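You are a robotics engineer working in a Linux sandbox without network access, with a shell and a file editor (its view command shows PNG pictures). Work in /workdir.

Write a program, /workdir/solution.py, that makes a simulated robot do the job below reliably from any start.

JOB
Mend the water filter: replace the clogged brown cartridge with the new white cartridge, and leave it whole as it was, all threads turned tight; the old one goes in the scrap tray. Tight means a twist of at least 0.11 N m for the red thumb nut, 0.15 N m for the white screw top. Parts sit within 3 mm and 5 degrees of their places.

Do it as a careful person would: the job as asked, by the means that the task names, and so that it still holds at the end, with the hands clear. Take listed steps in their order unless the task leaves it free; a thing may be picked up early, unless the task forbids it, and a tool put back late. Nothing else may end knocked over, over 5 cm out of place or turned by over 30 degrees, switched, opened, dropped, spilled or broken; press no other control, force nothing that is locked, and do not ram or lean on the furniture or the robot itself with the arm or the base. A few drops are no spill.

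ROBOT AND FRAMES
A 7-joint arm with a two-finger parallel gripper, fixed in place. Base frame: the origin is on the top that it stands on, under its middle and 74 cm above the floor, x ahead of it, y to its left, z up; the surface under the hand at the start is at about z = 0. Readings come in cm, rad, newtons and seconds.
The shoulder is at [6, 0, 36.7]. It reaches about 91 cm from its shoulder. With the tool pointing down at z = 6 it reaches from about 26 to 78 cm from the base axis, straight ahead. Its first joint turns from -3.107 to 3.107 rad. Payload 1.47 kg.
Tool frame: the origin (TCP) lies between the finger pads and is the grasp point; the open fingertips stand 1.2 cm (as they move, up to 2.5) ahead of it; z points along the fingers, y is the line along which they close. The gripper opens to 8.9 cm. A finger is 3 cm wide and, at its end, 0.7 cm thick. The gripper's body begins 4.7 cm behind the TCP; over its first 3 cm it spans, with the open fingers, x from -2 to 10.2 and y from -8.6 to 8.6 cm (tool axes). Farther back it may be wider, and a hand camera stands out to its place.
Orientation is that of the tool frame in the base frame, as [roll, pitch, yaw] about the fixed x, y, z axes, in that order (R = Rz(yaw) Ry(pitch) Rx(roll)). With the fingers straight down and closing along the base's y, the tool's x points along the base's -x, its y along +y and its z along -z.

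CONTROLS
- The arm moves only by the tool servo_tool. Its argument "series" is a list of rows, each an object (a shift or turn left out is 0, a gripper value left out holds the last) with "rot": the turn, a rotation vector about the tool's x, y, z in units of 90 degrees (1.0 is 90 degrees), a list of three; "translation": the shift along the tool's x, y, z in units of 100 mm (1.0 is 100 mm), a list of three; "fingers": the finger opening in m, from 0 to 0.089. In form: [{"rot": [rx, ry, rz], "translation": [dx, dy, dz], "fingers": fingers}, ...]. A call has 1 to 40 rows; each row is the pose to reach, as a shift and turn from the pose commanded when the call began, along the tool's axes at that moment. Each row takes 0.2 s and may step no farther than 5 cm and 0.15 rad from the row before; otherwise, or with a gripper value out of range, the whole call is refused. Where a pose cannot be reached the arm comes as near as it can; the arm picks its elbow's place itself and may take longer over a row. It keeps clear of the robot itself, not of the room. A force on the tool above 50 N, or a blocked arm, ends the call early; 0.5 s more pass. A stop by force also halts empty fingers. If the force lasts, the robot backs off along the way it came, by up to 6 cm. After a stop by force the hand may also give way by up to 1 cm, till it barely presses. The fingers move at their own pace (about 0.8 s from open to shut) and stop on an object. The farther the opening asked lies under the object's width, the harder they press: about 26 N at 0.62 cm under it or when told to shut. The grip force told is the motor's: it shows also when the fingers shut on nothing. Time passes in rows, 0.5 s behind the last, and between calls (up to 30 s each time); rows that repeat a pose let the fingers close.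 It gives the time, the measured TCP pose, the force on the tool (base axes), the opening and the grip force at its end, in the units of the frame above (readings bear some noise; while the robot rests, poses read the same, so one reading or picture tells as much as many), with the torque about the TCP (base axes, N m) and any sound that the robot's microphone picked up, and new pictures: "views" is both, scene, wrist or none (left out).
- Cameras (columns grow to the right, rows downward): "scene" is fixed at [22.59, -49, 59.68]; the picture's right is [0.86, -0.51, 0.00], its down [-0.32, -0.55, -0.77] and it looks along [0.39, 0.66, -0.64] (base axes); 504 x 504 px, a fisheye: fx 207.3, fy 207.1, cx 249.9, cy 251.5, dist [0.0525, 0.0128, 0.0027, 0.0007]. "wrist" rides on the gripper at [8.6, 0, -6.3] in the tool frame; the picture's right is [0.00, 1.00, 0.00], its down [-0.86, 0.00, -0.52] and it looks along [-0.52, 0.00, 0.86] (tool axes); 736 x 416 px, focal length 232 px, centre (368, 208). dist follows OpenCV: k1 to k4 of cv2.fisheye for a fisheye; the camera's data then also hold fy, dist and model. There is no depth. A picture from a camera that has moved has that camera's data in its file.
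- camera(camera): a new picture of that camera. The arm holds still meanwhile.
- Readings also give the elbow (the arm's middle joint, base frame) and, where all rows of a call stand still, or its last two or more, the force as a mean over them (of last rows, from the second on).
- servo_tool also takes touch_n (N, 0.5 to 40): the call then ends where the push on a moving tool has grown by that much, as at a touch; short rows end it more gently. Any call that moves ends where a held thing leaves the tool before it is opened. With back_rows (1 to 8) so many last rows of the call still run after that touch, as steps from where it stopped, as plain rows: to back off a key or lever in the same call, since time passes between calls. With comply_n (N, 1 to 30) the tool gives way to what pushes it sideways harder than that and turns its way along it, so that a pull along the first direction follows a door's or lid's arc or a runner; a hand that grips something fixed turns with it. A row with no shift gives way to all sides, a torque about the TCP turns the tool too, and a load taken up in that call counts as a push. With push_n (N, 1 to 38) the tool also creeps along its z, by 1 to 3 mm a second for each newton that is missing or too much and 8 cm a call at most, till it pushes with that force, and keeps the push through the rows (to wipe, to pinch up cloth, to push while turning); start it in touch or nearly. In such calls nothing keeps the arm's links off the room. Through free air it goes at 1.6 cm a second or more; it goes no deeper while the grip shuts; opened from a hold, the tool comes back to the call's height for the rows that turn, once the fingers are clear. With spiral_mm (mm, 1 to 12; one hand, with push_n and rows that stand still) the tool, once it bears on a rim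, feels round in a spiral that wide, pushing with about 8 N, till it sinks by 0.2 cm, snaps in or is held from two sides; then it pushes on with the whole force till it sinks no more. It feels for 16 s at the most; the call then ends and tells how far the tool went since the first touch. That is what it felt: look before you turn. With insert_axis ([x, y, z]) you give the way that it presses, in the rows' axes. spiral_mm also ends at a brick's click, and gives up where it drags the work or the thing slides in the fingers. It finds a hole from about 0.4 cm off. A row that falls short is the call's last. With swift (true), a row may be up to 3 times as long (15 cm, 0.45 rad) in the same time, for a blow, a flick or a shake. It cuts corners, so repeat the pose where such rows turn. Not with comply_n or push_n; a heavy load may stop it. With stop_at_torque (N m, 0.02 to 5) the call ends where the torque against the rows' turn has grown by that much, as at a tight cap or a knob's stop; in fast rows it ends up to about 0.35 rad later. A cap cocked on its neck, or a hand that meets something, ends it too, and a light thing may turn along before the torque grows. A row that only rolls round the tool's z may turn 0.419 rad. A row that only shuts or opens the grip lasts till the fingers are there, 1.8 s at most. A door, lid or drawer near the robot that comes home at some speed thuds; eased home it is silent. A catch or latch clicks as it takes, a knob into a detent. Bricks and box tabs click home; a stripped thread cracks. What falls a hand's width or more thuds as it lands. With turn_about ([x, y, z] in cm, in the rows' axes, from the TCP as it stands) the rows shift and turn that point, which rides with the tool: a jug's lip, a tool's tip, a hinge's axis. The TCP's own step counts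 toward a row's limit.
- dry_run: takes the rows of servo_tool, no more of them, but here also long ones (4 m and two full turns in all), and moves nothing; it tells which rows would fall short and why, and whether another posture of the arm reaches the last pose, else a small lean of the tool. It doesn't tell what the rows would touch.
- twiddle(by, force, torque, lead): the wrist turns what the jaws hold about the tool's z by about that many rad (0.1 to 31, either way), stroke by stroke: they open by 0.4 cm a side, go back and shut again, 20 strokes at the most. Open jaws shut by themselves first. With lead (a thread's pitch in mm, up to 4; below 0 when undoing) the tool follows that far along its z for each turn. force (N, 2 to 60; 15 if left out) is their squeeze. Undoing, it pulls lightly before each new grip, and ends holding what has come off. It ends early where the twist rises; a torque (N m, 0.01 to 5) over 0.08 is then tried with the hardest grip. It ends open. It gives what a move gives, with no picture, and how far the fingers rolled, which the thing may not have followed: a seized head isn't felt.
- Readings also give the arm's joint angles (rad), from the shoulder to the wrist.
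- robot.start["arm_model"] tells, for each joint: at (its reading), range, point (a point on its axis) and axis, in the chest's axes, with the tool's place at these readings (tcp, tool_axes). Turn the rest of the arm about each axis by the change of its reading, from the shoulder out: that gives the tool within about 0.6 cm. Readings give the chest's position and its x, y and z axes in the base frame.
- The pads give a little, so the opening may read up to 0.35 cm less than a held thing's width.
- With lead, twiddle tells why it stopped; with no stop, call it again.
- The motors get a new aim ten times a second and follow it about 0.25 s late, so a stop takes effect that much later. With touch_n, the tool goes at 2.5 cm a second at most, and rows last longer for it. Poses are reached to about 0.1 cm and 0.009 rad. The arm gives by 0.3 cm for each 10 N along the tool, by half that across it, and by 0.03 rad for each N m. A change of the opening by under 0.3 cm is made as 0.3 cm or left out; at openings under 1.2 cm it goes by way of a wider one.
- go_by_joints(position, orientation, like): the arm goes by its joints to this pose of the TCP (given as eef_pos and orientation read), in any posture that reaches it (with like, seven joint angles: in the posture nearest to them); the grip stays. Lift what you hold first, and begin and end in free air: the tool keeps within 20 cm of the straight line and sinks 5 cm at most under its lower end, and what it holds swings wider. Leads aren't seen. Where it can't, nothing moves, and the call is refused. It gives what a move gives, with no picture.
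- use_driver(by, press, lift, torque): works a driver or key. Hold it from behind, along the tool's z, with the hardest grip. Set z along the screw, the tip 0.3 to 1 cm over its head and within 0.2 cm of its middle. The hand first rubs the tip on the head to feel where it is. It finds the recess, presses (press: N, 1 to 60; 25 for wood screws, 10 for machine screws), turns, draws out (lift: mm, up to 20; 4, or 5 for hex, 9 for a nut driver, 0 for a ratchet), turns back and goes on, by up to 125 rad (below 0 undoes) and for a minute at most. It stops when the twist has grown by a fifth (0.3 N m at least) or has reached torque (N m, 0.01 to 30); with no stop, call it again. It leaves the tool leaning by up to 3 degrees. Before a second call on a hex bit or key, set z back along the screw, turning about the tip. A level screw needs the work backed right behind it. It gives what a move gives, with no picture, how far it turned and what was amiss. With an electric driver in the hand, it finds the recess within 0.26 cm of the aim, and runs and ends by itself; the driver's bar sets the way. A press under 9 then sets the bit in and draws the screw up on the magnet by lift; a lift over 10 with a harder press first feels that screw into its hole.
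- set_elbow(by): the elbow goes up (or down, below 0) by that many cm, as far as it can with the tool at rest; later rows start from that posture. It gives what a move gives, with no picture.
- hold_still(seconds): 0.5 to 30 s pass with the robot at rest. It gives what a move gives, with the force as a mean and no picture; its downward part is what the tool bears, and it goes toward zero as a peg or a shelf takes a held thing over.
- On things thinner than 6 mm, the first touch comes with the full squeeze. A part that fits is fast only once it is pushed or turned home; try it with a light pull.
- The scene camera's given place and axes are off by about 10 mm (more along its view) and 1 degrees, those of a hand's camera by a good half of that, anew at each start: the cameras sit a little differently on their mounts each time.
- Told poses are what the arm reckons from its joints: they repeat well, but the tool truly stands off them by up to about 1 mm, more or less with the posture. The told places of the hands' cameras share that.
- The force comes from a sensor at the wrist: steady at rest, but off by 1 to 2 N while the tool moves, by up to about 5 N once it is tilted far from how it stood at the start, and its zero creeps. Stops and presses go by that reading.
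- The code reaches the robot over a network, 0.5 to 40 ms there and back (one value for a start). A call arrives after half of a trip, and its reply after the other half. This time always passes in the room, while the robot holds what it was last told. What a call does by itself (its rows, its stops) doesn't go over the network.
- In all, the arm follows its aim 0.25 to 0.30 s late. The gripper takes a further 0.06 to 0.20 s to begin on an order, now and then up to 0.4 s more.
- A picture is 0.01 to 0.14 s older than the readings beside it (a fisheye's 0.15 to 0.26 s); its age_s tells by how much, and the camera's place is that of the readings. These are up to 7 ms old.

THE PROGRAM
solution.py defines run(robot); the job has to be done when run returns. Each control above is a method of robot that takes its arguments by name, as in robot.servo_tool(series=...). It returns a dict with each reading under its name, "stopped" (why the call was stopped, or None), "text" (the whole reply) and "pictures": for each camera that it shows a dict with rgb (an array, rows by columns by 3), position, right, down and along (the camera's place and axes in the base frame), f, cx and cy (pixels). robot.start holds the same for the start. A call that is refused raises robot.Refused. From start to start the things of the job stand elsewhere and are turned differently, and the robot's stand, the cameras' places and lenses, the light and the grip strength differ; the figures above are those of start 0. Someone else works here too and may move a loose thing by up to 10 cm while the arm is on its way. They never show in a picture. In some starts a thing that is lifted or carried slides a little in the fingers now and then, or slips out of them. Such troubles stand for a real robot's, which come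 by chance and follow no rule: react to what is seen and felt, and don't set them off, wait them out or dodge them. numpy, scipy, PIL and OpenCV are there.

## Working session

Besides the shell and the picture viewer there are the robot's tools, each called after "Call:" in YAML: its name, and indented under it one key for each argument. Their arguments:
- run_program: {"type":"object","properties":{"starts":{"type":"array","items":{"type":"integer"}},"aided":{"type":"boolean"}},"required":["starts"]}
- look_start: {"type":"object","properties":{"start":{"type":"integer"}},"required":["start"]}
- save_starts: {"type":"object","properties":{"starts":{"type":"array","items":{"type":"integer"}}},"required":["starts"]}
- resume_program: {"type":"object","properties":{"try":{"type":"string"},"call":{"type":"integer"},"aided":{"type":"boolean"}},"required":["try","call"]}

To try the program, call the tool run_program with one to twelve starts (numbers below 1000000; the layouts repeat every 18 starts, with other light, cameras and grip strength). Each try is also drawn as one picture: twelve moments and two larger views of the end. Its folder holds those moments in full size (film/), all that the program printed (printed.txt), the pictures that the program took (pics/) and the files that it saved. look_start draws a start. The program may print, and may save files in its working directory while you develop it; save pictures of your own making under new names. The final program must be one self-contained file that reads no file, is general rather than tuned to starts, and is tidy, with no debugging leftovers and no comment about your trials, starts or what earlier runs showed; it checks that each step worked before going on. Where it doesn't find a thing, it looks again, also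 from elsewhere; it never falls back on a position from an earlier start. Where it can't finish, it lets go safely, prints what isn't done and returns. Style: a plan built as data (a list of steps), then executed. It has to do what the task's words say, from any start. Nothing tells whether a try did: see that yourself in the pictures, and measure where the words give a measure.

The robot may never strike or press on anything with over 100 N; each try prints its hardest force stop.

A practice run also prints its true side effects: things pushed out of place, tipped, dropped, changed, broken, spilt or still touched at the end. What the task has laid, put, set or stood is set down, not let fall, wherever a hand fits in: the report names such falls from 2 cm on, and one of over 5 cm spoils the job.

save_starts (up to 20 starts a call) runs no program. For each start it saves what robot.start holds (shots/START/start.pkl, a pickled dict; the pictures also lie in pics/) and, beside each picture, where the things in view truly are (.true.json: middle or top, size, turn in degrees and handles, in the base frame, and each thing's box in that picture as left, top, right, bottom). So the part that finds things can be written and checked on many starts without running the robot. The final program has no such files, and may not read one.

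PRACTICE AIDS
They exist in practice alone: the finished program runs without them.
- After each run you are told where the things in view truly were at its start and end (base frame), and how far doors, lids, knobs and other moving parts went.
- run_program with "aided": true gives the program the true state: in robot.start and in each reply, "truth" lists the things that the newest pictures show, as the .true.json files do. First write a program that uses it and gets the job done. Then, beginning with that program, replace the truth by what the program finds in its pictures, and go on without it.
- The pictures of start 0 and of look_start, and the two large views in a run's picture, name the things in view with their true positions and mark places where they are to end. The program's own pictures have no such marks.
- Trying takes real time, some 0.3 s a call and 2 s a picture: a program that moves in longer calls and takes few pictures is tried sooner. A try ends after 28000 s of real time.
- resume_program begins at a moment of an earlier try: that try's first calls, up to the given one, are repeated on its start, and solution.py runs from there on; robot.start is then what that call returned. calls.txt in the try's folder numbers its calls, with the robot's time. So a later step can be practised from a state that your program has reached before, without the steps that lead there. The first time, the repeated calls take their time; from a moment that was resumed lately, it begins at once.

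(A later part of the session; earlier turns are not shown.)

```bash
cd /workdir; cat src/a_head.py src/b_geom.py src/d_things.py src/f_table.py src/g_arm.py
```

```text
"""Replace the clogged cartridge of the water filter.

The filter is a stack of parts on an upright rod.  The program surveys the table with the hand camera,
takes the stack off part by part, swaps the cartridge and builds the stack up again.  Parts low on the
rod are held with a leaning hand, so that the rod passes beside the gripper's body.
Lengths are in cm, angles in rad, forces in N and twists in N m.
"""
from dataclasses import dataclass, replace
from itertools import product

import cv2
import numpy as np
from scipy import ndimage
from scipy.optimize import least_squares
from scipy.spatial.transform import Rotation

UP = np.array([0.0, 0.0, 1.0])
HEADINGS = np.arange(20) * np.pi / 10


# ---------------------------------------------------------------- geometry

class Trouble(Exception):
    """A step could not be done."""


class Slipped(Trouble):
    """The held part has left the fingers."""


def unit(v):
    v = np.asarray(v, float)
    return v / np.maximum(np.linalg.norm(v, axis=-1, keepdims=True), 1e-12)


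def turn(rotvec):
    return cv2.Rodrigues(np.asarray(rotvec, float))[0]


def turn_between(start, end):
    """The rotation vector, in the outer frame, that takes one orientation to another."""
    return Rotation.from_matrix(end @ start.T).as_rotvec()


def tilt_to(axis):
    """The least rotation that takes the vertical to this axis."""
    normal = np.cross(UP, axis)
    if np.linalg.norm(normal) < 1e-9:
        return np.eye(3) if axis[2] > 0 else turn([np.pi, 0, 0])
    return turn(unit(normal) * np.arctan2(np.linalg.norm(normal), axis[2]))


def level(heading):
    return np.array([np.cos(heading), np.sin(heading), 0.0])


def bearing(vector):
    return np.arctan2(vector[1], vector[0])


def apart(one, other):
    """The level distance between two places."""
    return np.linalg.norm(np.asarray(one)[..., :2] - other[:2], axis=-1)


def ring(radius, angles):
    return radius * np.column_stack([np.cos(angles), np.sin(angles), np.zeros(len(angles))])


def at_height(point, z):
    return np.array([point[0], point[1], z])


def hand_axes(heading, lean=0.0):
    """Tool axes, fingers down, the camera's side toward the heading and the hand leaning that way."""
    x = level(heading)
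    return np.column_stack([x, np.cross(-UP, x), -UP]) @ turn([0, -lean, 0])


def lean_for(axis):
    """The hand's lean at which an axis, given in the tool's frame, points up."""
    return np.arctan2(-axis[0], -axis[2])


@dataclass
class Pose:
    p: np.ndarray
    R: np.ndarray

    def apply(self, points):
        return np.asarray(points) @ self.R.T + self.p

    def local(self, points):
        return (np.asarray(points) - self.p) @ self.R

    def __matmul__(self, other):
        return Pose(self.apply(other.p), self.R @ other.R)

    def inverse(self):
        return Pose(-self.p @ self.R, self.R.T)

    def shifted(self, shift):
        return Pose(self.p + shift, self.R)

    def nudged(self, twist):
        return Pose(self.p + twist[:3], turn(twist[3:]) @ self.R)

    def raised_to(self, z):
        return Pose(at_height(self.p, z), self.R)

    def toward(self, other, share):
        return Pose(self.p + share * (other.p - self.p), turn(share * turn_between(self.R, other.R)) @ self.R)


def alike(one, other, shift=0.45, angle=0.07):
    """Tells whether two poses of a round part differ by little."""
    return np.linalg.norm(one.p - other.p) < shift and one.R[:, 2] @ other.R[:, 2] > np.cos(angle)


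def upright(place, heading=0.0):
    return Pose(np.array(place, float), turn(heading * UP))


# ---------------------------------------------------------------- the filter's parts

@dataclass(frozen=True)
class Shape:
    """A stack of coaxial cylinders (radius, bottom, top) with a hole; screens only hide what is behind them."""
    cylinders: tuple
    hole: float = 0.0
    screens: tuple = ()

    @property
    def radius(self):
        return max(radius for radius, _, _ in self.cylinders)

    @property
    def height(self):
        return max(top for _, _, top in self.cylinders)

    def hull(self, margin=0.0):
        """Points around the shape."""
        angles = np.arange(12) * np.pi / 6
        return np.vstack([ring(self.radius + margin, angles) + z * UP for z in (-margin, self.height + margin)])

    def lowest(self, pose):
        """The height of the shape's lowest point at this pose."""
        rise, spread = pose.R[2, 2], np.hypot(*pose.R[:2, 2])
        return pose.p[2] + min(z * rise - radius * spread for radius, *ends in self.cylinders for z in ends)

    def hides(self, points, eye):
        """Which of these points the shape hides from the eye."""
        ray = eye - points
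        rise = np.where(np.abs(ray[:, 2]) < 1e-6, 1e-6, ray[:, 2])
        nearest = -(points[:, :2] * ray[:, :2]).sum(1) / np.maximum((ray[:, :2] ** 2).sum(1), 1e-9)
        hidden = np.zeros(len(points), bool)
        for radius, bottom, top in self.cylinders + self.screens:
            first, last = np.clip(np.sort([(bottom + 0.01 - points[:, 2]) / rise,
                                           (top - 0.01 - points[:, 2]) / rise], axis=0), 0, 1)
            closest = points[:, :2] + np.clip(nearest, first, last)[:, None] * ray[:, :2]
            hidden |= (last > first) & (np.linalg.norm(closest, axis=1) < radius - 0.002)
        return hidden

    def outline(self, eye, spacing):
        """Points and tangents of the edges that the eye sees, in the shape's own frame."""
        points, tangents = [], []
        rims = [(radius, z) for radius, bottom, top in self.cylinders for z in (bottom, top)]
        rims = [(radius, z) for radius, z in rims
                if not any(z == other_z and 0 < other - radius < 0.15 for other, other_z in rims)]
        if self.hole:
            rims += [(self.hole, 0.0), (self.hole, self.height)]
        for radius, z in rims:
            angles = np.linspace(0, 2 * np.pi, int(np.clip(2 * np.pi * radius / spacing, 8, 120)), endpoint=False)
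            points.append(ring(radius, angles) + z * UP)
            tangents.append(ring(1.0, angles + np.pi / 2))
        for radius, bottom, top in self.cylinders:
            if np.hypot(eye[0], eye[1]) > radius:
                half = np.arccos(radius / np.hypot(eye[0], eye[1]))
                heights = np.arange(bottom + spacing / 2, top, spacing)
                for side in ring(radius, np.arctan2(eye[1], eye[0]) + np.array([-half, half])):
                    points.append(side + heights[:, None] * UP)
                    tangents.append(np.tile(UP, (len(heights), 1)))
        points, tangents = np.vstack(points), np.vstack(tangents)
        seen = ~self.hides(points, eye)
        return points[seen], tangents[seen]


@dataclass(frozen=True)
class Part:
    name: str
    colour: str
    shape: Shape
    seat: float  # height of its bottom in the whole filter
    grip: float  # height of the tool point over its bottom
    lean: float = 0.0
    mouth: float = 0.0  # height over its bottom at which the rod enters its hole
    pitch: float = 0.0  # of its thread, in mm
    travel: float = 0.0  # how far its thread draws it down
    twist: float = 0.0  # to which it is turned tight

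    @property
    def width(self):
        return 2 * self.shape.radius

    def on_rod(self, height):
        return tuple((radius, height + bottom, height + top) for radius, bottom, top in self.shape.cylinders)

    def grasp(self, heading):
        """The tool's pose in the part's frame."""
        back = 0.0 if not self.lean else 0.25 if self.width > 4 else 2.75 - self.shape.radius
        return Pose(self.grip * UP + back * level(heading), hand_axes(heading, self.lean))

    def turned_over(self, pose):
        return pose @ Pose(self.shape.height * UP, turn([np.pi, 0, 0]))


LEAN = np.radians(38)
LEANS = (-1.05, -0.85, -0.6, -0.3, 0.0, 0.3, 0.55)  # that the hand can take close over the table
ROD_TIP = 16.6
TRAY_FLOOR, TRAY_RIM, TRAY_HALF = 0.4, 3.0, 6.5
BASE_TOP = 1.5
BASE = ((7.2, 0.0, BASE_TOP), (4.1, BASE_TOP, 2.5))
CARTRIDGE = Shape(((2.5, 0.0, 0.3), (2.42, 0.3, 3.7), (2.5, 3.7, 4.0)), 0.45)
OLD = Part("brown cartridge", "brown", CARTRIDGE, seat=2.2, grip=4.6, lean=LEAN)
NEW = Part("white cartridge", "pale", CARTRIDGE, seat=2.2, grip=4.6, lean=LEAN)
SPACER = Part("blue spacer", "blue", Shape(((2.2, 0.0, 1.1),), 0.45), seat=6.2, grip=2.9, lean=LEAN)
CARBON = Part("carbon block", "dark", Shape(((2.5, 0.0, 3.0),), 0.45), seat=7.3, grip=3.2, lean=LEAN)
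PLATE = Part("pressure plate", "grey", Shape(((2.7, 0.0, 1.1),), 0.45), seat=10.3, grip=2.45)
NUT = Part("red thumb nut", "red", Shape(((0.8, 0.0, 0.7), (1.5, 0.7, 1.9)), 0.4), seat=11.4, grip=2.8,
           pitch=1.25, travel=0.9, twist=0.22)
COVER = Part("cover", "grey", Shape(((3.6, 0.0, 11.9), (1.7, 11.9, 13.3)), 0.4), seat=2.2, grip=11.0, mouth=11.6)
TOP = Part("white screw top", "pale", Shape(((1.8, 0.0, 1.8),)), seat=15.5, grip=2.6,
           pitch=1.0, travel=0.4, twist=0.26)
EITHER_WAY_UP = (OLD, NEW, SPACER, CARBON, PLATE)
WHOLE_FILTER = Shape(BASE + ((3.6, 2.5, 14.1), (1.7, 14.1, 15.5)) + TOP.on_rod(TOP.seat))


# ---------------------------------------------------------------- the table and what stands on it

class Table:
    """A map of the table in 1 cm cells, from the places where the pictures show bare wood."""

    CORNER = np.array([-60.0, -95.0, 0.0])
    SIZE = (155, 191, 45)
    TALLEST = 28

    def __init__(self, views):
        self.views = views
        self.open_parts = [view.open_part(0.4) for view in views]
        self.cells = np.moveaxis(np.indices(self.SIZE[:2] + (1,))[..., 0], 0, -1) + self.CORNER
        self.bare = self.count("wood", [0])[..., 0] > min(1.5, len(views) / 2)
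        self.room = None

    def count(self, colour, heights):
        """In how many pictures each cell, at each of these heights, is in line with this colour (None: any)."""
        points = self.cells[:, :, None] + np.multiply.outer(heights, UP)
        return sum((look_up(open_part if colour is None else open_part * view.colour(colour), view.project(points))
                    for view, open_part in zip(self.views, self.open_parts)), np.zeros(points.shape[:-1]))

    def share(self, colour, height):
        return self.count(colour, [height])[..., 0] / np.maximum(self.count(None, [height])[..., 0], 1)

    @staticmethod
    def round_mean(layer, inner, outer):
        distance = np.hypot(*np.mgrid[-12:13, -12:13])
        kernel = ((distance >= inner) & (distance <= outer)).astype(np.float32)
        return cv2.filter2D(layer.astype(np.float32), -1, kernel / kernel.sum(), borderType=cv2.BORDER_CONSTANT)

    def peaks(self, score, least, spacing, most=4):
        """The places of a score's highest peaks."""
        score, places = score.copy(), []
        while score.max() > least and len(places) < most:
            near = apart(self.cells, self.cells.reshape(-1, 3)[score.argmax()]) < spacing
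            crest = near & (score > 0.85 * score.max())
            places.append(np.average(self.cells[crest], axis=0, weights=score[crest]))
            score[near] = 0
        return places

    def island(self, colour, height, face, around):
        """How much each place looks like a face (inner and outer radius) of this colour with bare table around."""
        share = self.share(colour, height)
        return self.round_mean(share, *face) * (1.15 - self.round_mean(self.bare, 0, face[1])) \
            * self.round_mean(self.bare * (1 - share), *around) ** 2

    def carve(self, known):
        """Works out how far each place is from what stands on the table, apart from the known cells."""
        unseen = self.count("wood", np.arange(0, self.TALLEST, 2)) < 0.7
        solid = np.zeros(self.SIZE, bool)
        solid[..., :self.TALLEST] = np.repeat(np.logical_and.accumulate(unseen, axis=-1), 2, axis=-1)
        solid[known] = False
        self.room = ndimage.distance_transform_edt(~solid).astype(np.float32)

    def room_at(self, points):
        return ndimage.map_coordinates(self.room, (points - self.CORNER).T, order=1, mode="nearest") - 0.5


def hand_balls(opening):
    """Balls (x, y, z, radius) in the tool's frame that fill the hand."""
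    half, tip = opening / 2, fingertip(opening)
    finger = np.array([[-0.9, half + 0.4, tip - 0.6, 0.6], [0.9, half + 0.4, tip - 0.6, 0.6],
                       [0, half + 0.3, tip - 2.3, 1.4], [0, half + 1.2, tip - 4.8, 1.8],
                       [0, half + 2.1, -6.0, 2.0], [0, 2.5, -8.5, 3.3], [8.9, 0.9, -7.3, 2.2]])
    body = [[5.5, 0, -9.5, 2.8], [0, 0, -12, 5.5], [0, 0, -18, 5.0], [0, 0, -24, 5.5], [7.6, 0, -24.7, 6.0]]
    return np.vstack([finger, finger * [1, -1, 1, 1], body])


class Scene:
    """Where things are, and how much room the hand has among them."""

    STAND_MIDDLE, STAND_HALF = np.array([0.0, 4.8, 0.0]), np.array([13.3, 17.2, 8.6])
    COLUMN = (6.0, 0.0, 6.5, 44.0)

    def __init__(self):
        self.table = self.filter = self.tray = None
        self.stack = {part: part.seat for part in (OLD, SPACER, CARBON, PLATE, NUT, COVER, TOP)}
        self.loose, self.last_seen = {}, {}
        self.doubted = []  # loose parts at whose places a picture has shown bare table
        self.shunned = []  # places that proved bad for setting parts down

    def middle(self, part):
        return self.loose[part].apply(part.shape.height / 2 * UP)

    def off_stand(self, points):
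        return np.linalg.norm(np.maximum(np.abs(points - self.STAND_MIDDLE) - self.STAND_HALF, 0), axis=-1)

    def posts(self, ignore=()):
        """The known things as upright cylinders (x, y, radius, height)."""
        posts = [self.COLUMN]
        if self.filter is not None:
            posts.append((*self.filter[:2], 9.6, 1.4))
            if "rod" not in ignore:
                posts.append((*self.filter[:2], 3.9, 17.4))
        if self.tray is not None and "tray" not in ignore:
            posts.append((*self.tray[:2], 8.6, 3.0))
        for part, pose in self.loose.items():
            if part not in ignore:
                hull, middle = pose.apply(part.shape.hull()), self.middle(part)
                posts.append((*middle[:2], np.linalg.norm((hull - middle)[:, :2], axis=1).max(), hull[:, 2].max()))
        return np.array(posts)

    def chart(self, views):
        """Maps the table anew; the stand and the known things are left to their own shapes."""
        table = Table(views)
        known = self.off_stand(table.cells) < 5
        for x, y, radius, _ in self.posts():
            known |= apart(table.cells, (x, y)) < radius + 1.5
        table.carve(known)
        self.table = table

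    def room(self, centres, radii, posts):
        """The least gap between these balls and the things around."""
        aside = np.linalg.norm(centres[:, None, :2] - posts[:, :2], axis=-1) - posts[:, 2]
        off_posts = np.hypot(np.maximum(aside, 0), np.maximum(centres[:, 2:] - posts[:, 3], 0)).min(1)
        off_rest = centres[:, 2] - Table.TALLEST if self.table is None else self.table.room_at(centres)
        return (np.min([off_posts, off_rest, self.off_stand(centres)], axis=0) - radii).min()


# ---------------------------------------------------------------- moving

class Arm:
    """The robot's controls, with the commanded pose kept track of and each move checked."""

    def __init__(self, robot):
        self.robot, self.reply = robot, robot.start
        self.aim = self.pose
        self.holding = False

    @property
    def pose(self):
        return tool_pose(self.reply)

    @property
    def joints(self):
        return np.array(self.reply["joint angles"], float)

    @property
    def opening(self):
        return self.reply["gripper_width"]

    @property
    def gripping(self):
        return self.reply["gripper_force"] > 4 and self.opening > 1.0

    def call(self, control, **arguments):
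        """Uses a control and tells why it stopped, if it did."""
        try:
            self.reply = getattr(self.robot, control)(**arguments)
        except self.robot.Refused as refusal:
            raise Trouble(f"{control} was refused: {refusal}") from None
        if self.holding and not self.gripping:
            self.holding, self.aim = False, self.pose
            raise Slipped("the part slipped out of the fingers")
        return self.reply["stopped"]

    def arrive(self, goal, stopped):
        self.aim = goal
        if stopped or np.linalg.norm(self.pose.p - goal.p) > 0.7 \
                or np.linalg.norm(turn_between(self.pose.R, goal.R)) > 0.05:
            self.aim = self.pose
            raise Trouble(f"the arm fell short ({stopped or 'out of reach'})")

    def slide(self, goal, step=3.0, touch=None):
        """Moves the tool in a straight line; tells whether a touch of so many newtons ended the move."""
        start = self.aim
        move = start.inverse() @ goal
        rotvec, length = Rotation.from_matrix(move.R).as_rotvec(), np.linalg.norm(move.p)
        count = int(np.ceil(max(length / step, np.linalg.norm(rotvec) / 0.12, 1)))
        if count > 40:
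            return self.slide(start.toward(goal, 0.5), step, touch) or self.slide(goal, step, touch)
        rows = [{"translation": (share * move.p / 10).tolist(), "rot": (share * rotvec / (np.pi / 2)).tolist()}
                for share in np.arange(1, count + 1) / count]
        stopped = self.call("servo_tool", series=rows, **({"touch_n": touch} if touch else {}))
        if stopped and touch:
            self.aim = start.toward(goal, (self.pose.p - start.p) @ (goal.p - start.p) / max(length ** 2, 1e-6))
            return True
        self.arrive(goal, stopped)
        return False

    def lift(self, by, step=3.0):
        self.slide(self.aim.shifted(by * UP), step)

    def feel_round(self):
        """Presses down along a small spiral; tells whether the tool sank, and else takes it back to the middle."""
        start = self.pose
        self.call("servo_tool", series=[{}] * 4, push_n=6, spiral_mm=5, insert_axis=(-UP @ start.R).tolist())
        self.aim = self.pose
        if self.aim.p[2] < start.p[2] - 0.2:
            return True
        self.slide(start.shifted(0.3 * UP))
        return False

    def swing(self, goal, joints):
        """Goes by the joints to a posture."""
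        stopped = self.call("go_by_joints", position=goal.p.tolist(), like=joints.tolist(),
                            orientation=Rotation.from_matrix(goal.R).as_euler("xyz").tolist())
        self.arrive(goal, stopped)

    def open(self, opening):
        self.holding = False
        self.call("servo_tool", series=[{"fingers": min(opening, 8.9) / 100}])

    def grip(self, width):
        """Shuts the fingers on a thing of this width; tells whether they met it."""
        self.call("servo_tool", series=[{"fingers": (width - 0.55) / 100}])
        self.holding = self.gripping and -0.4 < self.opening - width < 0.3
        return self.holding

    def twiddle(self, turns, part, torque):
        """Turns a part on its thread; gives the reply's words."""
        self.holding = False
        self.call("twiddle", by=2 * np.pi * turns, force=15 if turns > 0 else 30, torque=torque,
                  lead=float(np.copysign(part.pitch, turns)))
        self.aim = self.pose
        return self.reply["stopped"] or ""

    def look(self, camera):
        self.call("servo_tool", series=[{}], views="wrist")
        return View(self.reply, camera)


class Pilot:
    """Chooses poses and postures with room around them, and ways between them."""

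    CEILING = 46
    ARM_UP = (0.0, 0.0, 1.7)  # the second to fourth joint, with the hand high over everything

    def __init__(self, arm, scene):
        self.arm, self.scene = arm, scene
        self.kinematics = Kinematics(arm.robot.start)
        self.load = np.zeros((0, 3))

    def room(self, tool, opening, posts, forearm=()):
        balls = np.vstack([hand_balls(opening), np.pad(self.load, ((0, 0), (0, 1)))])
        centres = tool.apply(balls[:, :3])
        if (centres[:, 2] - balls[:, 3]).min() < -0.15:
            return -1.0
        return self.scene.room(np.vstack([centres, *forearm]), np.r_[balls[:, 3], [7.0] * len(forearm)], posts)

    def room_along(self, path, opening, posts):
        rooms = []
        for joints in path:
            tool, points, axes = self.kinematics.chain(joints)
            rooms.append(self.room(tool, opening, posts, [points[4] - back * axes[4] for back in (8, 16)]))
        return min(rooms)

    def rank(self, options, opening, ignore, least=0.5):
        """The options (cost, pose to work at, pose to come from) that the arm can take, with their postures."""
        posts, now, ranked = self.scene.posts(ignore), self.arm.joints, []
        for cost, work, hover in sorted(options, key=lambda option: option[0]):
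            if ranked and cost > min(entry[0] for entry in ranked) - 0.4:
                break
            if min(self.room(work.toward(hover, share), opening, posts) for share in (0, 0.5, 1)) < least:
                continue
            for joints in self.kinematics.postures(hover, now)[:3]:
                path = self.kinematics.follow(joints, hover, work)
                room = self.room_along(path, opening, posts) if path else -np.inf
                if room >= least:
                    margin = min(self.kinematics.margin(posture) for posture in path)
                    wrist = min(abs(posture[5]) for posture in path)
                    strain = 0.12 * np.abs(joints - now).sum() + abs(joints[2]) + 0.5 * max(4 - room, 0) \
                        + 5 * max(0.5 - margin, 0) + 5 * max(0.45 - wrist, 0) + 0.7 * max(abs(joints[4]) - 1.3, 0)
                    ranked.append((cost + strain, work, hover, joints))
        return sorted(ranked, key=lambda entry: entry[0])

    def ladder(self, pose, joints, posts):
        """Poses and postures on a line along which the tool can rise from a pose: straight up or else aslant."""
        offset = at_height(pose.p - self.kinematics.shoulder, 0)
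        easing = unit(offset) * np.sign(45 - np.linalg.norm(offset))
        least = min(self.room_along([joints], self.arm.opening, posts) - 0.2, 0.3)
        ladders = []
        for slope in (0.0, 0.4, 0.8):
            rungs = [(pose, joints)]
            while rungs[-1][0].p[2] < self.CEILING:
                higher = rungs[-1][0].shifted(3 * (UP + slope * easing))
                path = self.kinematics.follow(rungs[-1][1], rungs[-1][0], higher)
                if path is None or self.room_along(path[-1:], self.arm.opening, posts) < least:
                    break
                rungs.append((higher, path[-1]))
            ladders.append(rungs)
            if rungs[-1][0].p[2] > 33:
                break
        return max(ladders, key=len)

    def way(self, hover, joints):
        """The least raised pose here from which the joints can swing to a goal, and the stops on the way; or None."""
        arm, kinematics, posts = self.arm, self.kinematics, self.scene.posts()
        least = np.clip(self.room_along([arm.joints, joints], arm.opening, posts) - 0.2, 0.5, 1.5)
        floor = min(arm.aim.p[2], hover.p[2]) - 1.5
        ladders = self.ladder(arm.aim, arm.joints, posts), self.ladder(hover, joints, posts)
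        for detour, height in product((False, True), np.arange(floor, self.CEILING + 3, 3)):
            (up, first), (over, last) = (min(rungs, key=lambda rung: abs(rung[0].p[2] - height)) for rungs in ladders)
            corners = [first] + [np.r_[end[0], self.ARM_UP, end[4:]] for end in (first, last) if detour] + [last]
            path = self.steps(corners, 0.12, 1)
            if min(kinematics.chain(posture)[0].p[2] for posture in path) > floor \
                    and self.room_along(path, arm.opening, posts) >= least:
                stops = self.steps(corners, 1.2, np.inf)[:-1]
                return up, [(kinematics.chain(stop)[0], stop) for stop in stops] + [(over, last)]
        return None

    @staticmethod
    def steps(corners, size, norm):
        """Postures along straight joint moves between the corners, in steps of no more than this size."""
        counts = [int(np.linalg.norm(end - start, norm) / size) + 1 for start, end in zip(corners, corners[1:])]
        return np.vstack([np.linspace(start, end, count + 1)[1:] for start, end, count in zip(corners, corners[1:], counts)])

    def travel(self, hover, joints):
        """Takes the tool to a pose, in this posture; tells whether it got there."""
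        arm, way = self.arm, self.way(hover, joints)
        if way is None:
            return False
        up, stops = way
        try:
            if up.p[2] > arm.aim.p[2] + 0.1:
                arm.slide(up)
            for pose, posture in stops:
                arm.swing(pose, posture)
            if arm.aim.p[2] > hover.p[2] + 0.1:
                arm.slide(hover)
        except Slipped:
            raise
        except Trouble:
            return False
        return True

    def approach(self, options, ignore=(), least=0.5):
        """Takes the tool to the best option's pose to come from, and gives its pose to work at, or None."""
        for _ in range(4):
            ranked = self.rank(options, self.arm.opening, ignore, least)[:3]
            if not ranked:
                break
            for _, work, hover, joints in ranked:
                if self.travel(hover, joints):
                    return work
                options = [option for option in options if option[1] is not work]
        return None

    def can_slide(self, goal):
        path = self.kinematics.follow(self.arm.joints, self.arm.aim, goal)
        return path is not None and self.room_along(path, self.arm.opening, self.scene.posts(["rod"])) > 0.3

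    def rise(self, height):
        """Lifts the tool straight up to this height, or as far as the arm can."""
        arm = self.arm
        for z in np.arange(height, arm.aim.p[2] + 0.1, -2):
            if self.kinematics.follow(arm.joints, arm.aim, arm.aim.raised_to(z)):
                arm.slide(arm.aim.raised_to(z))
                return

    def visit(self, poses):
        """Takes the tool to the best of these poses; tells whether it got there."""
        return self.approach([(0.0, pose, pose) for pose in poses]) is not None
```

```bash
cd /workdir; cat src/h_eyes.py src/e_view.py src/c_kin.py
```

```text
# ---------------------------------------------------------------- finding things

ALONG_TABLE = 0.5 * np.eye(6)[:2]
AROUND = np.array([0, 1, -1, 2, -2, 3, -3, 4]) * np.pi / 4
ANY_WAY = np.diag([0.5, 0.5, 0.5, 0.15, 0.15, 0.15])


def stances(part, place):
    """The ways that a part may rest at a place: standing, propped on an edge, on its side or upside down."""
    radius, half = part.shape.radius, part.shape.height / 2
    ways = [(0.0, 0.0, half + floor) for floor in (0.0, 0.8)]
    ways += [(0.27, heading, half + 0.55) for heading in np.arange(6) * np.pi / 3]
    if half > 0.8:
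        ways += [(np.pi / 2, heading, radius) for heading in np.arange(12) * np.pi / 6]
    if part is NUT:
        ways += [(np.pi, 0.0, half)] + [(0.72, heading, 1.2) for heading in np.arange(12) * np.pi / 6]
    turns = [(turn(tilt * level(heading)), z) for tilt, heading, z in ways]
    return [Pose(place + z * UP - half * R[:, 2], R) for R, z in turns]


class Eyes:
    """Looks at things with the hand camera and keeps the scene up to date."""

    SURVEY_HEIGHT = 42.0
    # cost, slant of the line of sight, lean of the hand, added distance
    CLOSE_VIEWS = ((0, 0.47, 0.0, 0), (1.5, 0.7, 0.3, 0), (1.5, 0.0, -0.2, 0), (2, 0.47, 0.0, 7), (2.5, 0.85, 0.6, 0),
                   (3, 0.0, -0.5, 4))

    def __init__(self, arm, scene, pilot):
        self.arm, self.scene, self.pilot = arm, scene, pilot
        self.camera = Camera()
        self.shoulder = pilot.kinematics.shoulder
        self.mount = arm.pose.local(arm.reply["pictures"]["wrist"]["position"])

    def look(self):
        view = self.arm.look(self.camera)
        if len(self.pilot.load):
            view.in_the_way.append(view.tool.apply(self.pilot.load))
        self.scene.doubted += [part for part, pose in self.scene.loose.items()
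                               if part not in self.scene.doubted and view.share("wood", part, pose) > 0.8]
        return view

    def views_from(self, *choices):
        """A picture from one pose out of each choice that the arm can reach."""
        return [self.look() for poses in choices if self.pilot.visit(poses)]

    def from_above(self, place, height, heading):
        """Poses from which the camera looks straight down on a place."""
        return [Pose(at_height(place - 5 * level(heading + turned), height), hand_axes(heading + turned, -0.4))
                for turned in (0.0, 0.5, -0.5)]

    def high_views(self, spots):
        """Pictures from high up, at these (azimuth, distance, heading) about the shoulder."""
        return self.views_from(*(self.from_above(self.shoulder + distance * level(azimuth), self.SURVEY_HEIGHT,
                                                 azimuth + heading) for azimuth, distance, heading in spots))

    def survey(self):
        """Finds the filter, calibrates the camera on it, maps the table and finds the tray and the new cartridge."""
        scene = self.scene
        self.pilot.rise(self.SURVEY_HEIGHT)
        scene.table = scene.filter = scene.tray = None
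        views, azimuth = [], bearing(self.arm.pose.p - self.shoulder)
        for offsets in ((0.5, 0.0, -0.5), (-1.0, 1.0), (1.6, -1.6), (-2.2, 2.2)):
            views += self.high_views([(azimuth + offset, 47, 0.6) for offset in offsets])
            self.camera.learn_colours(views)
            scene.filter = self.spot_filter(views)
            if scene.filter is not None:
                break
        else:
            raise Trouble("the filter was not found")
        azimuth = bearing(scene.filter - self.shoulder)
        views += self.high_views([(azimuth - 0.55, 48, 1.0), (azimuth, 55, 2.2), (azimuth + 0.55, 48, 3.4)])
        scene.chart(views)
        views += self.calibrate()
        table = Table(views)
        trays = table.peaks(table.island("orange", 1.5, (0, 6), (9.5, 11.5)), 0.2, 9)
        if not trays:
            raise Trouble("the scrap tray was not found")
        scene.tray = trays[0]
        scene.chart(views)
        score = table.island("white", 4.4, (0, 1.5), (4, 6)) * (apart(table.cells, scene.filter) > 8.5)
        for place in table.peaks(score, 0.03, 6):
            close = self.close_views(NEW, place, 2)
            if self.examine(NEW, place, close):
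                scene.chart(views + close)
                return
        raise Trouble("the white cartridge was not found")

    @staticmethod
    def spot_filter(views):
        table = Table(views)
        for place in table.peaks(table.island("white", 1.5, (4.5, 6.5), (8.5, 10.5)), 0.1, 9):
            for view in sorted(views, key=lambda view: apart(view.eye.p, place))[:2]:
                guess = search([view], WHOLE_FILTER, [upright(place)], square(3, 0.25))[0]
                pose, support = fit_pose([view], WHOLE_FILTER, guess, np.eye(6)[:3])
                if support > 0.6:
                    return at_height(pose.p, 0)
        return None

    def calibrate(self):
        """Finds how the camera sits on its mount from pictures of the filter, taken all round."""
        place = self.scene.filter
        azimuth = bearing(place - self.shoulder)
        spots = [(0, 27, 0.0, [heading]) for heading in (-0.8, -2.4, 2.4, 0.8)] \
            + [(0, 21.5, 0.0, (0.8, 2.4)), (-6, 28, -0.4, (0.8, 2.4)), (10, 27, 0.5, (1.6, 2.4, -1.6, -2.4, 0.4))]
        views = self.views_from(*([Pose(at_height(place + back * level(azimuth + heading), height),
                                        hand_axes(azimuth + heading, lean)) for heading in headings]
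                                  for back, height, lean, headings in spots))
        if len(views) < 5:
            raise Trouble("the filter could not be looked at from all sides")
        for shape, reaches in ((Shape(BASE), (16, 10, 6)), (WHOLE_FILTER, (8, 5, 3, 2, 1.5))):
            def seen_as(values, view):
                error = self.camera.error.nudged(values[2:] * [0.5, 0.5, 0.5, 0.01, 0.01, 0.01])
                return (view.told @ error).inverse() @ upright(place + at_height(values, 0))

            values, support = fit_outline(views, shape, seen_as, 8, reaches)
            self.camera.error = self.camera.error.nudged(values[2:] * [0.5, 0.5, 0.5, 0.01, 0.01, 0.01])
            place = place + at_height(values, 0)
        if support < 0.65:
            self.camera.error = upright(np.zeros(3))
            raise Trouble("the pictures of the filter do not agree")
        self.scene.filter = place
        return views

    def find_base(self, view, within=1.2):
        """The place of the filter's base in a picture, near where it was, or None."""
        stacked = sum((part.on_rod(height) for part, height in self.scene.stack.items()), ())
        base = Shape(BASE, screens=tuple((radius + 0.15, bottom, top) for radius, bottom, top in stacked))
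        tiles = [upright(self.scene.filter + shift) for shift in square(max(within - 2, 0), 4)]
        pose, support = max((fit_pose([view], base, guess, ALONG_TABLE)
                             for guess in search([view], base, tiles, square(min(within, 2), 0.15))),
                            key=lambda fit: fit[1])
        return pose.p if support > 0.6 else None

    def hunt_filter(self):
        """Finds the filter anew, from above."""
        for height, heading in ((32, 1.6), (38, 3.1), (42, -1.6)):
            place = self.scene.filter
            for view in self.views_from(self.from_above(place, height, bearing(place - self.shoulder) + heading)):
                place = self.find_base(view, within=14)
                if place is not None:
                    self.scene.filter = place
                    return
        raise Trouble("the filter was not found again")

    def height_on_rod(self, view, part, lowest, highest):
        """How high a part sits on the rod, or None if it isn't seen there."""
        shape = Shape(part.shape.cylinders[1:] if part in (COVER, NUT) else part.shape.cylinders)
        poses = [upright(at_height(self.scene.filter, z)) for z in np.arange(lowest, highest + 0.1, 0.2)]
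        fits = [fit_pose([view], shape, guess, np.diag([0.05, 0.05, 0.3, 0, 0, 0])[:3], (3, 2))
                for guess in search([view], shape, poses, square(0.1, 0.1))]
        pose, support = max(fits, key=lambda fit: fit[1])
        return pose.p[2] if support > 0.6 and view.has_colour(part, pose) else None

    def clings(self, view, part, lift):
        """Tells whether a part has come up with the lift of the one above it, or is seen on its seat; else None."""
        radius, seat = part.shape.cylinders[0][0], at_height(self.scene.filter, part.seat)
        front = seat + ring(radius, bearing(view.eye.p - seat) + np.linspace(-0.5, 0.5, 9))
        if look_up(view.colour(part.colour), view.project(np.vstack([front + z * UP for z in (0.45, 0.7, 0.9)]))).mean() > 0.4:
            return False
        rim = Shape(((radius, 0.0, 0.02),), screens=((radius, 0.0, part.shape.height),))
        field = view.edge_field(1.0)
        seated, raised = (view.likeness(field, rim, upright(seat + by * UP), square(0.2, 0.05)).max() for by in (0.0, lift))
        return True if raised > 0.42 else False if seated > raised + 0.3 else None

    def close_views(self, part, place, count):
        """Pictures of a part on the table from close by, each from another side."""
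        middle, distance = at_height(place, part.shape.height / 2), max(part.shape.height, part.width) + 14
        views = []
        for _ in range(count):
            options = []
            for cost, slant, lean, farther in self.CLOSE_VIEWS:
                for heading in HEADINGS:
                    ray, R = np.sin(slant) * level(heading) + np.cos(slant) * UP, hand_axes(heading, lean)
                    pose = Pose(middle + (distance + farther) * ray - R @ self.mount, R)
                    alike = max([ray @ unit(view.eye.p - middle) for view in views], default=0)
                    options.append((cost + 40 * max(alike - 0.8, 0), pose, pose))
            if self.pilot.approach(options) is not None:
                views.append(self.look())
        return views

    def accept(self, part, fits, views):
        """Notes the best fit that is above the table, has the part's colour and is no other part as the part's pose."""
        scene = self.scene
        for pose, support in sorted(fits, key=lambda fit: -fit[1]):
            middle = pose.apply(part.shape.height / 2 * UP)
            taken = apart(middle, scene.filter) < 3.5 \
                or any(np.linalg.norm(scene.middle(other) - middle) < 1.5 for other in scene.loose if other is not part)
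            if support > 0.62 and part.shape.lowest(pose) > -0.3 and not taken \
                    and any(view.has_colour(part, pose) for view in views):
                scene.loose[part] = self.right_way_round(pose, views) if part is TOP else pose
                return True
        return False

    @staticmethod
    def right_way_round(pose, views):
        """The top's pose, turned over if need be: its ends differ only by the hole in its bottom."""
        facing, view, shown = max(((-end.R[:, 2] @ unit(view.eye.p - end.p), view, end)
                                   for view, end in product(views, (pose, TOP.turned_over(pose)))), key=lambda way: way[0])
        if facing < 0.25:
            return pose
        return shown if view.hole_shade(shown) > 0.15 else TOP.turned_over(shown)

    def examine(self, part, place, views):
        """Looks in close pictures for a part that may rest in any way at a place; tells whether it is there."""
        floors = (0.0, BASE_TOP) if views and apart(place, self.scene.filter) < 8 else (0.0,) * bool(views)
        guesses = [guess for floor in floors
                   for guess in search(views, part.shape, stances(part, at_height(place, floor)), square(2.6, 0.2), 5)]
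        return self.accept(part, [fit_pose(views, part.shape, guess, ANY_WAY, (6, 4, 2.5, 2)) for guess in guesses], views)

    def sight(self, part):
        """Checks that a part still rests as it did, and finds its place exactly."""
        views = self.close_views(part, self.scene.middle(part), 1)
        guesses = search(views, part.shape, [self.scene.loose[part]], square(2, 0.1)) if views else []
        return self.accept(part, [fit_pose(views, part.shape, guess, ALONG_TABLE) for guess in guesses], views)

    def views_around(self, place, height):
        """Three pictures from above, from around a place or as near to it as the arm gets."""
        azimuth = bearing(place - self.shoulder)
        spot = self.shoulder + np.clip(apart(place, self.shoulder), 32, 58) * level(azimuth)
        return self.views_from(*(self.from_above(spot + 7 * level(azimuth + side), height, azimuth + side)
                                 for side in (0.8, 2.9, -1.3)))

    def hunt(self, part, hint):
        """Searches the table for a part, farther and farther around the hint."""
        scene, views = self.scene, []
        scene.loose.pop(part, None)
        for height, radius in ((32, 20), (42, 70)):
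            views += self.views_around(hint, height)
            table = Table(views)
            middle = min(part.shape.height, part.width) / 2
            share = table.share(part.colour, middle) * (1 - table.share("wood", middle)) \
                * (table.count(None, [middle])[..., 0] > 1.5)
            score = table.round_mean(share, 0, 1.5) ** 2 * (1 - table.round_mean(share, part.width, part.width + 2))
            score *= (apart(table.cells, hint) < radius) & (scene.table.room[..., 1] > 1)
            for x, y, size, _ in scene.posts(["tray"]):
                score[apart(table.cells, np.array([x, y])) < size] = 0
            places = table.peaks(score, 0.1, 6)
            if height == 32 and apart(hint, scene.filter) < radius:  # on the filter's base, colour tells little
                places += list(scene.filter + ring(7, bearing(hint - scene.filter) + AROUND))
            if any(self.examine(part, place, self.close_views(part, place, 2)) for place in places):
                return
        raise Trouble(f"the {part.name} was not found")

    def locate(self, part):
        """Finds a loose part exactly: where it was, or else by a search."""
        scene = self.scene
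        if part in scene.loose:
            scene.last_seen[part] = scene.middle(part)
        if part not in scene.loose or not self.sight(part):
            self.hunt(part, scene.last_seen[part])

    def settle_doubts(self, apart_from):
        """Finds the loose parts again that may have been moved."""
        scene = self.scene
        for part in sorted(scene.doubted, key=lambda part: -part.shape.height):
            if part in scene.loose and part not in (apart_from, OLD):
                self.locate(part)
        scene.doubted = []

    def sight_tray(self, views, within=14):
        """Finds the tray, of which the pictures may show a part only, near where it was; tells whether it is there."""
        table = Table(views)
        seen = np.minimum(table.count(None, [TRAY_RIM])[..., 0], 1)
< truncated lines 267-277 >
...l."""
        hidden, view.in_the_way = view.in_the_way, []
        x, y, z = view.tool.R.T
        pivot = view.tool.apply(fingertip(part.width) * UP - 1.0 * UP)
        pose = view.tool @ hold
        poses = [Pose(pivot + R @ (pose.p - pivot), R @ pose.R) for R in (turn(a * y) for a in np.arange(-12, 13) * 0.06)]
        freedoms = np.array([np.r_[0.3 * x, 0, 0, 0], np.r_[0.3 * z, 0, 0, 0], np.r_[0.05 * y, 0, 0, 0],
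                             np.r_[0, 0, 0, 0.03 * y]])
        guesses = [pose] + search([view], part.shape, poses, square(1.2, 0.1)[:, :2] @ [x, z])
        fits = [fit_pose([view], part.shape, guess, freedoms, (5, 3, 2)) for guess in guesses]
        view.in_the_way = hidden
        pose, support = max(fits, key=lambda fit: fit[1])
        if support < fits[0][1] + 0.06:
            pose, support = fits[0]
        return view.tool.inverse() @ pose if support > 0.6 else None


# ---------------------------------------------------------------- pictures

def tool_pose(reply):
    return Pose(np.array(reply["eef_pos"], float), Rotation.from_euler("xyz", reply["orientation"]).as_matrix())


def fingertip(opening):
    """How far the fingertips stand ahead of the tool point."""
    return np.sqrt(5.5 ** 2 - (opening / 2 - 0.9) ** 2) - 2.93


def box_corners(*spans):
    return np.array(np.meshgrid(*spans), float).reshape(3, -1).T


def look_up(image, pixels):
    """The image's values at these pixels, zero outside of it."""
    flat = np.clip(pixels.reshape(-1, 2), -9, 9999).astype(np.float32)
    padded = np.resize(flat, (len(flat) // 1024 + 1, 1024, 2))
    values = cv2.remap(image, padded, None, cv2.INTER_LINEAR).reshape((-1,) + image.shape[2:])
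    return values[:len(flat)].reshape(pixels.shape[:-1] + image.shape[2:])


class Camera:
    """What is learnt about the hand camera: how it sits on its mount, and how the table looks to it."""

    def __init__(self):
        self.error = Pose(np.zeros(3), np.eye(3))
        self.wood = (34.0, 0.47)

    def learn_colours(self, views):
        colours = np.vstack([view.hsv[:240:4, ::4].reshape(-1, 3) for view in views])
        hue, saturation, value = colours.T
        woody = (hue > 24) & (hue < 46) & (saturation > 0.3) & (saturation < 0.72) & (value > 0.2)
        if woody.any():
            self.wood = tuple(np.median(colours[woody, :2], axis=0))


class View:
    """A picture of the hand camera."""

    def __init__(self, reply, camera):
        picture = reply["pictures"]["wrist"]
        self.camera = camera
        self.tool, self.opening = tool_pose(reply), reply["gripper_width"]
        self.told = Pose(np.array(picture["position"], float),
                         np.column_stack([picture[axis] for axis in ("right", "down", "along")]))
        self.focal, self.middle = picture["f"], np.array([picture["cx"], picture["cy"]]) - 0.5
        self.rgb = cv2.GaussianBlur(np.asarray(picture["rgb"], np.float32) / 255, (0, 0), 0.7)
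        self.hsv = cv2.cvtColor(cv2.GaussianBlur(self.rgb, (0, 0), 0.8), cv2.COLOR_RGB2HSV)
        self.in_the_way = []

    @property
    def eye(self):
        return self.told @ self.camera.error

    def pixels(self, points):
        """Where points that are given in the camera's frame lie in the picture."""
        depth = points[..., 2:]
        return np.where(depth > 0.5, self.middle + self.focal * points[..., :2] / np.maximum(depth, 0.5), -99)

    def project(self, points):
        return self.pixels(self.eye.local(points))

    def open_part(self, margin=0.1):
        """1 where neither the gripper nor what is in the way covers the picture."""
        mask = np.zeros(self.rgb.shape[:2], np.float32)
        mask[2:-14, 2:-2] = 1
        inner, tip, edge = self.opening / 2 - margin, fingertip(self.opening) + margin, 1.5 + margin
        solids = list(self.in_the_way)
        for side in (-1, 1):
            finger = box_corners([-edge, edge], side * np.array([inner, inner + 0.9 + 2 * margin]), [tip - 5.5, tip])
            linkage = np.vstack([box_corners([-edge, edge], side * (inner + np.array([0.3, 2.8])), [tip - 3.8]),
                                 box_corners([-edge, edge], side * np.array([1.5, 8.6]), [-6.5])])
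            solids += [self.tool.apply(finger), self.tool.apply(linkage)]
        for solid in solids:
            cv2.fillConvexPoly(mask, cv2.convexHull(np.round(self.project(solid)).astype(np.int32)), 0)
        return mask

    def colour(self, name):
        """1 where the picture has this colour."""
        hue, saturation, value = np.moveaxis(self.hsv, -1, 0)
        wood_hue, wood_saturation = self.camera.wood
        tint = 0.2 * (np.abs(hue - 210) < 40)  # the grey and the dark parts are bluish
        hues, saturations, values = {
            "wood": ((wood_hue - 5.5, wood_hue + 6.5), (max(0.27, wood_saturation - 0.18), wood_saturation + 0.25), (0.08, 1)),
            "white": ((0, 360), (0, 0.24), (0.4, 1)),
            "pale": ((0, 360), (0, 0.3), (0.4, 1)),
            "grey": ((0, 360), (0, 0.3 + tint), (0.28, 1)),
            "dark": ((0, 360), (0, 0.4 + tint), (0, 0.55)),
            "orange": ((5, wood_hue - 8), (0.6, 1), (0.25, 1)),
            "shiny orange": ((3, wood_hue - 7), (0.3, 1), (0.12, 1)),
            "brown": ((5, wood_hue - 3), (0.4, 1), (0.05, 1)),
            "red": ((-20, 9), (0.35, 1), (0.15, 1)),
            "blue": ((195, 245), (0.35, 1), (0.15, 1))}[name]
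        hue = (hue - hues[0]) % 360 + hues[0]
        return np.all([(low <= channel) & (channel <= high + 1e-3) for channel, (low, high)
                       in ((hue, hues), (saturation, saturations), (value, values))], axis=0).astype(np.float32)

    def share(self, colour, part, pose):
        """The share of a colour within a part's outline, as far as that is in view."""
        middle = part.shape.height / 2 * UP
        pixels = self.project(pose.apply(middle + 0.6 * (part.shape.hull() - middle)))
        seen = look_up(self.open_part(), pixels)
        return look_up(self.colour(colour), pixels) @ seen / max(seen.sum(), 3)

    def has_colour(self, part, pose):
        return self.share(part.colour, part, pose) > 0.3

    def hole_shade(self, pose):
        """By how much the middle of a part's bottom is darker than the face around it."""
        around, middle = (look_up(self.rgb, self.project(pose.apply(points))).mean(1)
                          for points in (ring(1.0, HEADINGS), square(0.25, 0.05)))
        return 1 - middle.min() / np.percentile(around, 25)

    def edge_field(self, blur):
        """The strength of the picture's edges, as a vector at twice the angle of their normal."""
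        across, down = (cv2.Sobel(self.rgb, cv2.CV_32F, *order, scale=0.125) for order in ((1, 0), (0, 1)))
        field = np.dstack([(across ** 2 - down ** 2).sum(-1), 2 * (across * down).sum(-1)])
        field = cv2.GaussianBlur(field, (0, 0), blur)
        return field / (np.linalg.norm(field, axis=-1, keepdims=True) + 0.02 ** 2) * self.open_part()[..., None]

    def trace(self, shape, pose, spacing):
        """The outline of a shape that is posed in the camera's frame: its points, their pixels and normals."""
        points, tangents = shape.outline(pose.inverse().p, spacing * np.linalg.norm(pose.p) / self.focal)
        pixels = self.pixels(pose.apply(points))
        return points, pixels, unit(self.pixels(pose.apply(points + 0.01 * tangents)) - pixels)[:, ::-1] * [1, -1]

    def likeness(self, field, shape, pose, shifts):
        """How well the edges bear out the shape at this pose, moved by each of the shifts."""
        eye = self.eye
        pose = eye.inverse() @ pose
        points, _, normals = self.trace(shape, pose, 5)
        doubled = np.column_stack([normals[:, 0] ** 2 - normals[:, 1] ** 2, 2 * normals[:, 0] * normals[:, 1]])
        found = look_up(field, self.pixels(pose.apply(points) + (shifts @ eye.R)[:, None]))
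        agreement = np.maximum((found * doubled).sum(-1), 0)
        return (agreement ** 3 / np.maximum((found ** 2).sum(-1), 1e-6)).sum(1) / max(len(points), 1)

    def edges(self, shape, pose, reach):
        """The outline's points in view, the edge pixels found for them, the normals there and the edges' strengths."""
        points, pixels, normals = self.trace(shape, pose, 3)
        offsets = np.arange(-reach - 1, reach + 1.1, 0.5)
        lines = pixels[:, None] + offsets[:, None] * normals[:, None]
        seen = look_up(self.open_part(), lines).min(1) > 0.5
        profiles = look_up(self.rgb, lines[seen])
        slopes = np.linalg.norm(profiles[:, 2:] - profiles[:, :-2], axis=-1)
        best = 1 + np.argmax(slopes[:, 1:-1] * np.exp(-0.7 * (offsets[2:-2] / reach) ** 2), axis=1)
        before, peak, after = (slopes[np.arange(len(best)), best + k] for k in (-1, 0, 1))
        fine = np.clip(0.25 * (after - before) / np.maximum(2 * peak - before - after, 1e-6), -0.5, 0.5)
        found = pixels[seen] + (offsets[best + 1] + fine)[:, None] * normals[seen]
        return points[seen], found, normals[seen], np.clip((peak - 0.01) / 0.04, 0, 1)


def fit_outline(views, shape, seen_as, count, reaches):
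    """Fits some values so that the shape, at seen_as(values, view) in each camera's frame, lies on the edges.

    Gives the values and the share of the outline that the pictures bear out.
    """
    values = np.zeros(count)
    for reach in reaches:
        matches = [view.edges(shape, seen_as(values, view), reach) for view in views]
        strengths = np.concatenate([match[3] for match in matches])
        if len(strengths) < 12:
            return values, 0.0

        def gaps(values):
            return np.concatenate([((view.pixels(seen_as(values, view).apply(points)) - found) * normals).sum(1)
                                   for view, (points, found, normals, _) in zip(views, matches)])

        values = least_squares(lambda values: np.r_[gaps(values) * strengths, 0.5 * values], values,
                               loss="cauchy", f_scale=0.25 * reach, xtol=1e-4, ftol=1e-4).x
    return values, float(np.mean(strengths * (np.abs(gaps(values)) < 1.2)))


def fit_pose(views, shape, pose, freedoms, reaches=(4, 2.5, 2)):
    """Fits a shape's pose along the freedoms (rows of shift and turn); gives it with its support."""
    values, support = fit_outline(views, shape, lambda values, view: view.eye.inverse() @ pose.nudged(values @ freedoms),
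                                  len(freedoms), reaches)
    return pose.nudged(values @ freedoms), support


def search(views, shape, poses, shifts, keep=3):
    """The few best fitting out of these poses, each moved by each of the shifts."""
    fields = [view.edge_field(1.5) for view in views]
    found = []
    for pose in poses:
        scores = sum(view.likeness(field, shape, pose, shifts) for view, field in zip(views, fields))
        found.append((scores.max(), pose.shifted(shifts[scores.argmax()])))
    return [pose for _, pose in sorted(found, key=lambda pair: -pair[0])[:keep]]


def square(radius, step):
    """Level shifts on a square grid."""
    line = np.arange(-round(radius / step), round(radius / step) + 1) * step
    return box_corners(line, line, [0])


# ---------------------------------------------------------------- the arm's kinematics

class Kinematics:
    """Forward and inverse kinematics from the arm model that the robot tells."""

    def __init__(self, start):
        model = start["arm_model"]
        chest = Pose(np.array(start["chest position"], float), np.array(start["chest axes"], float).T)
        self.rest = np.array(model["at"], float)
        self.low, self.high = np.array(model["range"], float).T
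        self.points = chest.apply(model["point"])
        self.axes = unit(np.array(model["axis"], float) @ chest.R.T)
        self.tool = Pose(chest.apply(model["tcp"]), Rotation.from_euler("xyz", start["orientation"]).as_matrix())
        self.shoulder = self.points[0]

    def chain(self, joints):
        """The tool's pose, and a point and the axis of each joint."""
        R, t = np.eye(3), np.zeros(3)
        points, axes = np.empty((7, 3)), np.empty((7, 3))
        for i, change in enumerate(joints - self.rest):
            points[i], axes[i] = R @ self.points[i] + t, R @ self.axes[i]
            R = R @ turn(self.axes[i] * change)
            t = points[i] - R @ self.points[i]
        return Pose(R @ self.tool.p + t, R @ self.tool.R), points, axes

    def solve(self, goal, joints, rounds=40):
        """Joint angles near the given ones that reach the goal, or None."""
        joints = np.array(joints, float)
        for _ in range(rounds):
            tool, points, axes = self.chain(joints)
            error = np.r_[(goal.p - tool.p) / 30, turn_between(tool.R, goal.R)]
            size = np.linalg.norm(error)
            if size < 1e-3:
                return joints
            jacobian = np.vstack([np.cross(axes, tool.p - points).T / 30, axes.T])
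            step = jacobian.T @ np.linalg.solve(jacobian @ jacobian.T + (1e-4 + 0.02 * size) * np.eye(6), error)
            joints += step * min(1.0, 0.5 / np.abs(step).max())
        return None

    def margin(self, joints):
        """How far the posture is from the joints' ends, a stretched elbow and an upper arm that leans far back."""
        return min((joints - self.low).min(), (self.high - joints).min(), joints[3] - 0.55, joints[1] + 0.8)

    def postures(self, goal, near):
        """Elbow-up postures that reach the goal, the nearest to the given one first."""
        offset = goal.p - 24 * goal.R[:, 2] - self.shoulder
        azimuth = np.arctan2(offset[1], offset[0])
        roll = np.pi + azimuth - np.arctan2(goal.R[1, 1], goal.R[0, 1]) - np.pi / 2
        seeds = [near] + [[azimuth, 0.1, 0.0, 2.1, wrist, bend, roll - wrist]
                          for wrist, bend in ((0, 0.8), (1.4, 0.8), (-1.4, 0.8), (0, -0.6), (2.4, 0.8), (-2.4, 0.8))]
        found = []
        for seed in seeds:
            joints = self.solve(goal, seed)
            if joints is None:
                continue
            joints[::2] = (joints[::2] + np.pi) % (2 * np.pi) - np.pi
            if self.margin(joints) > 0.12 and abs(joints[2]) < 1.3 \
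                    and all(np.abs(joints - other).max() > 0.4 for other in found):
                found.append(joints)
        return sorted(found, key=lambda joints: np.abs(joints - near).sum() + 3 * abs(joints[2]))

    def follow(self, joints, start, end):
        """The postures along a straight move of the tool, or None where it can't be followed."""
        count = int(max(np.linalg.norm(end.p - start.p) / 3, np.linalg.norm(turn_between(start.R, end.R)) / 0.2)) + 1
        path = [joints]
        for share in np.arange(1, count + 1) / count:
            joints = self.solve(start.toward(end, share), joints, 12)
            if joints is None or self.margin(joints) < 0.1 or np.abs(joints - path[-1]).max() > 0.45:
                return None
            path.append(joints)
        return path
```

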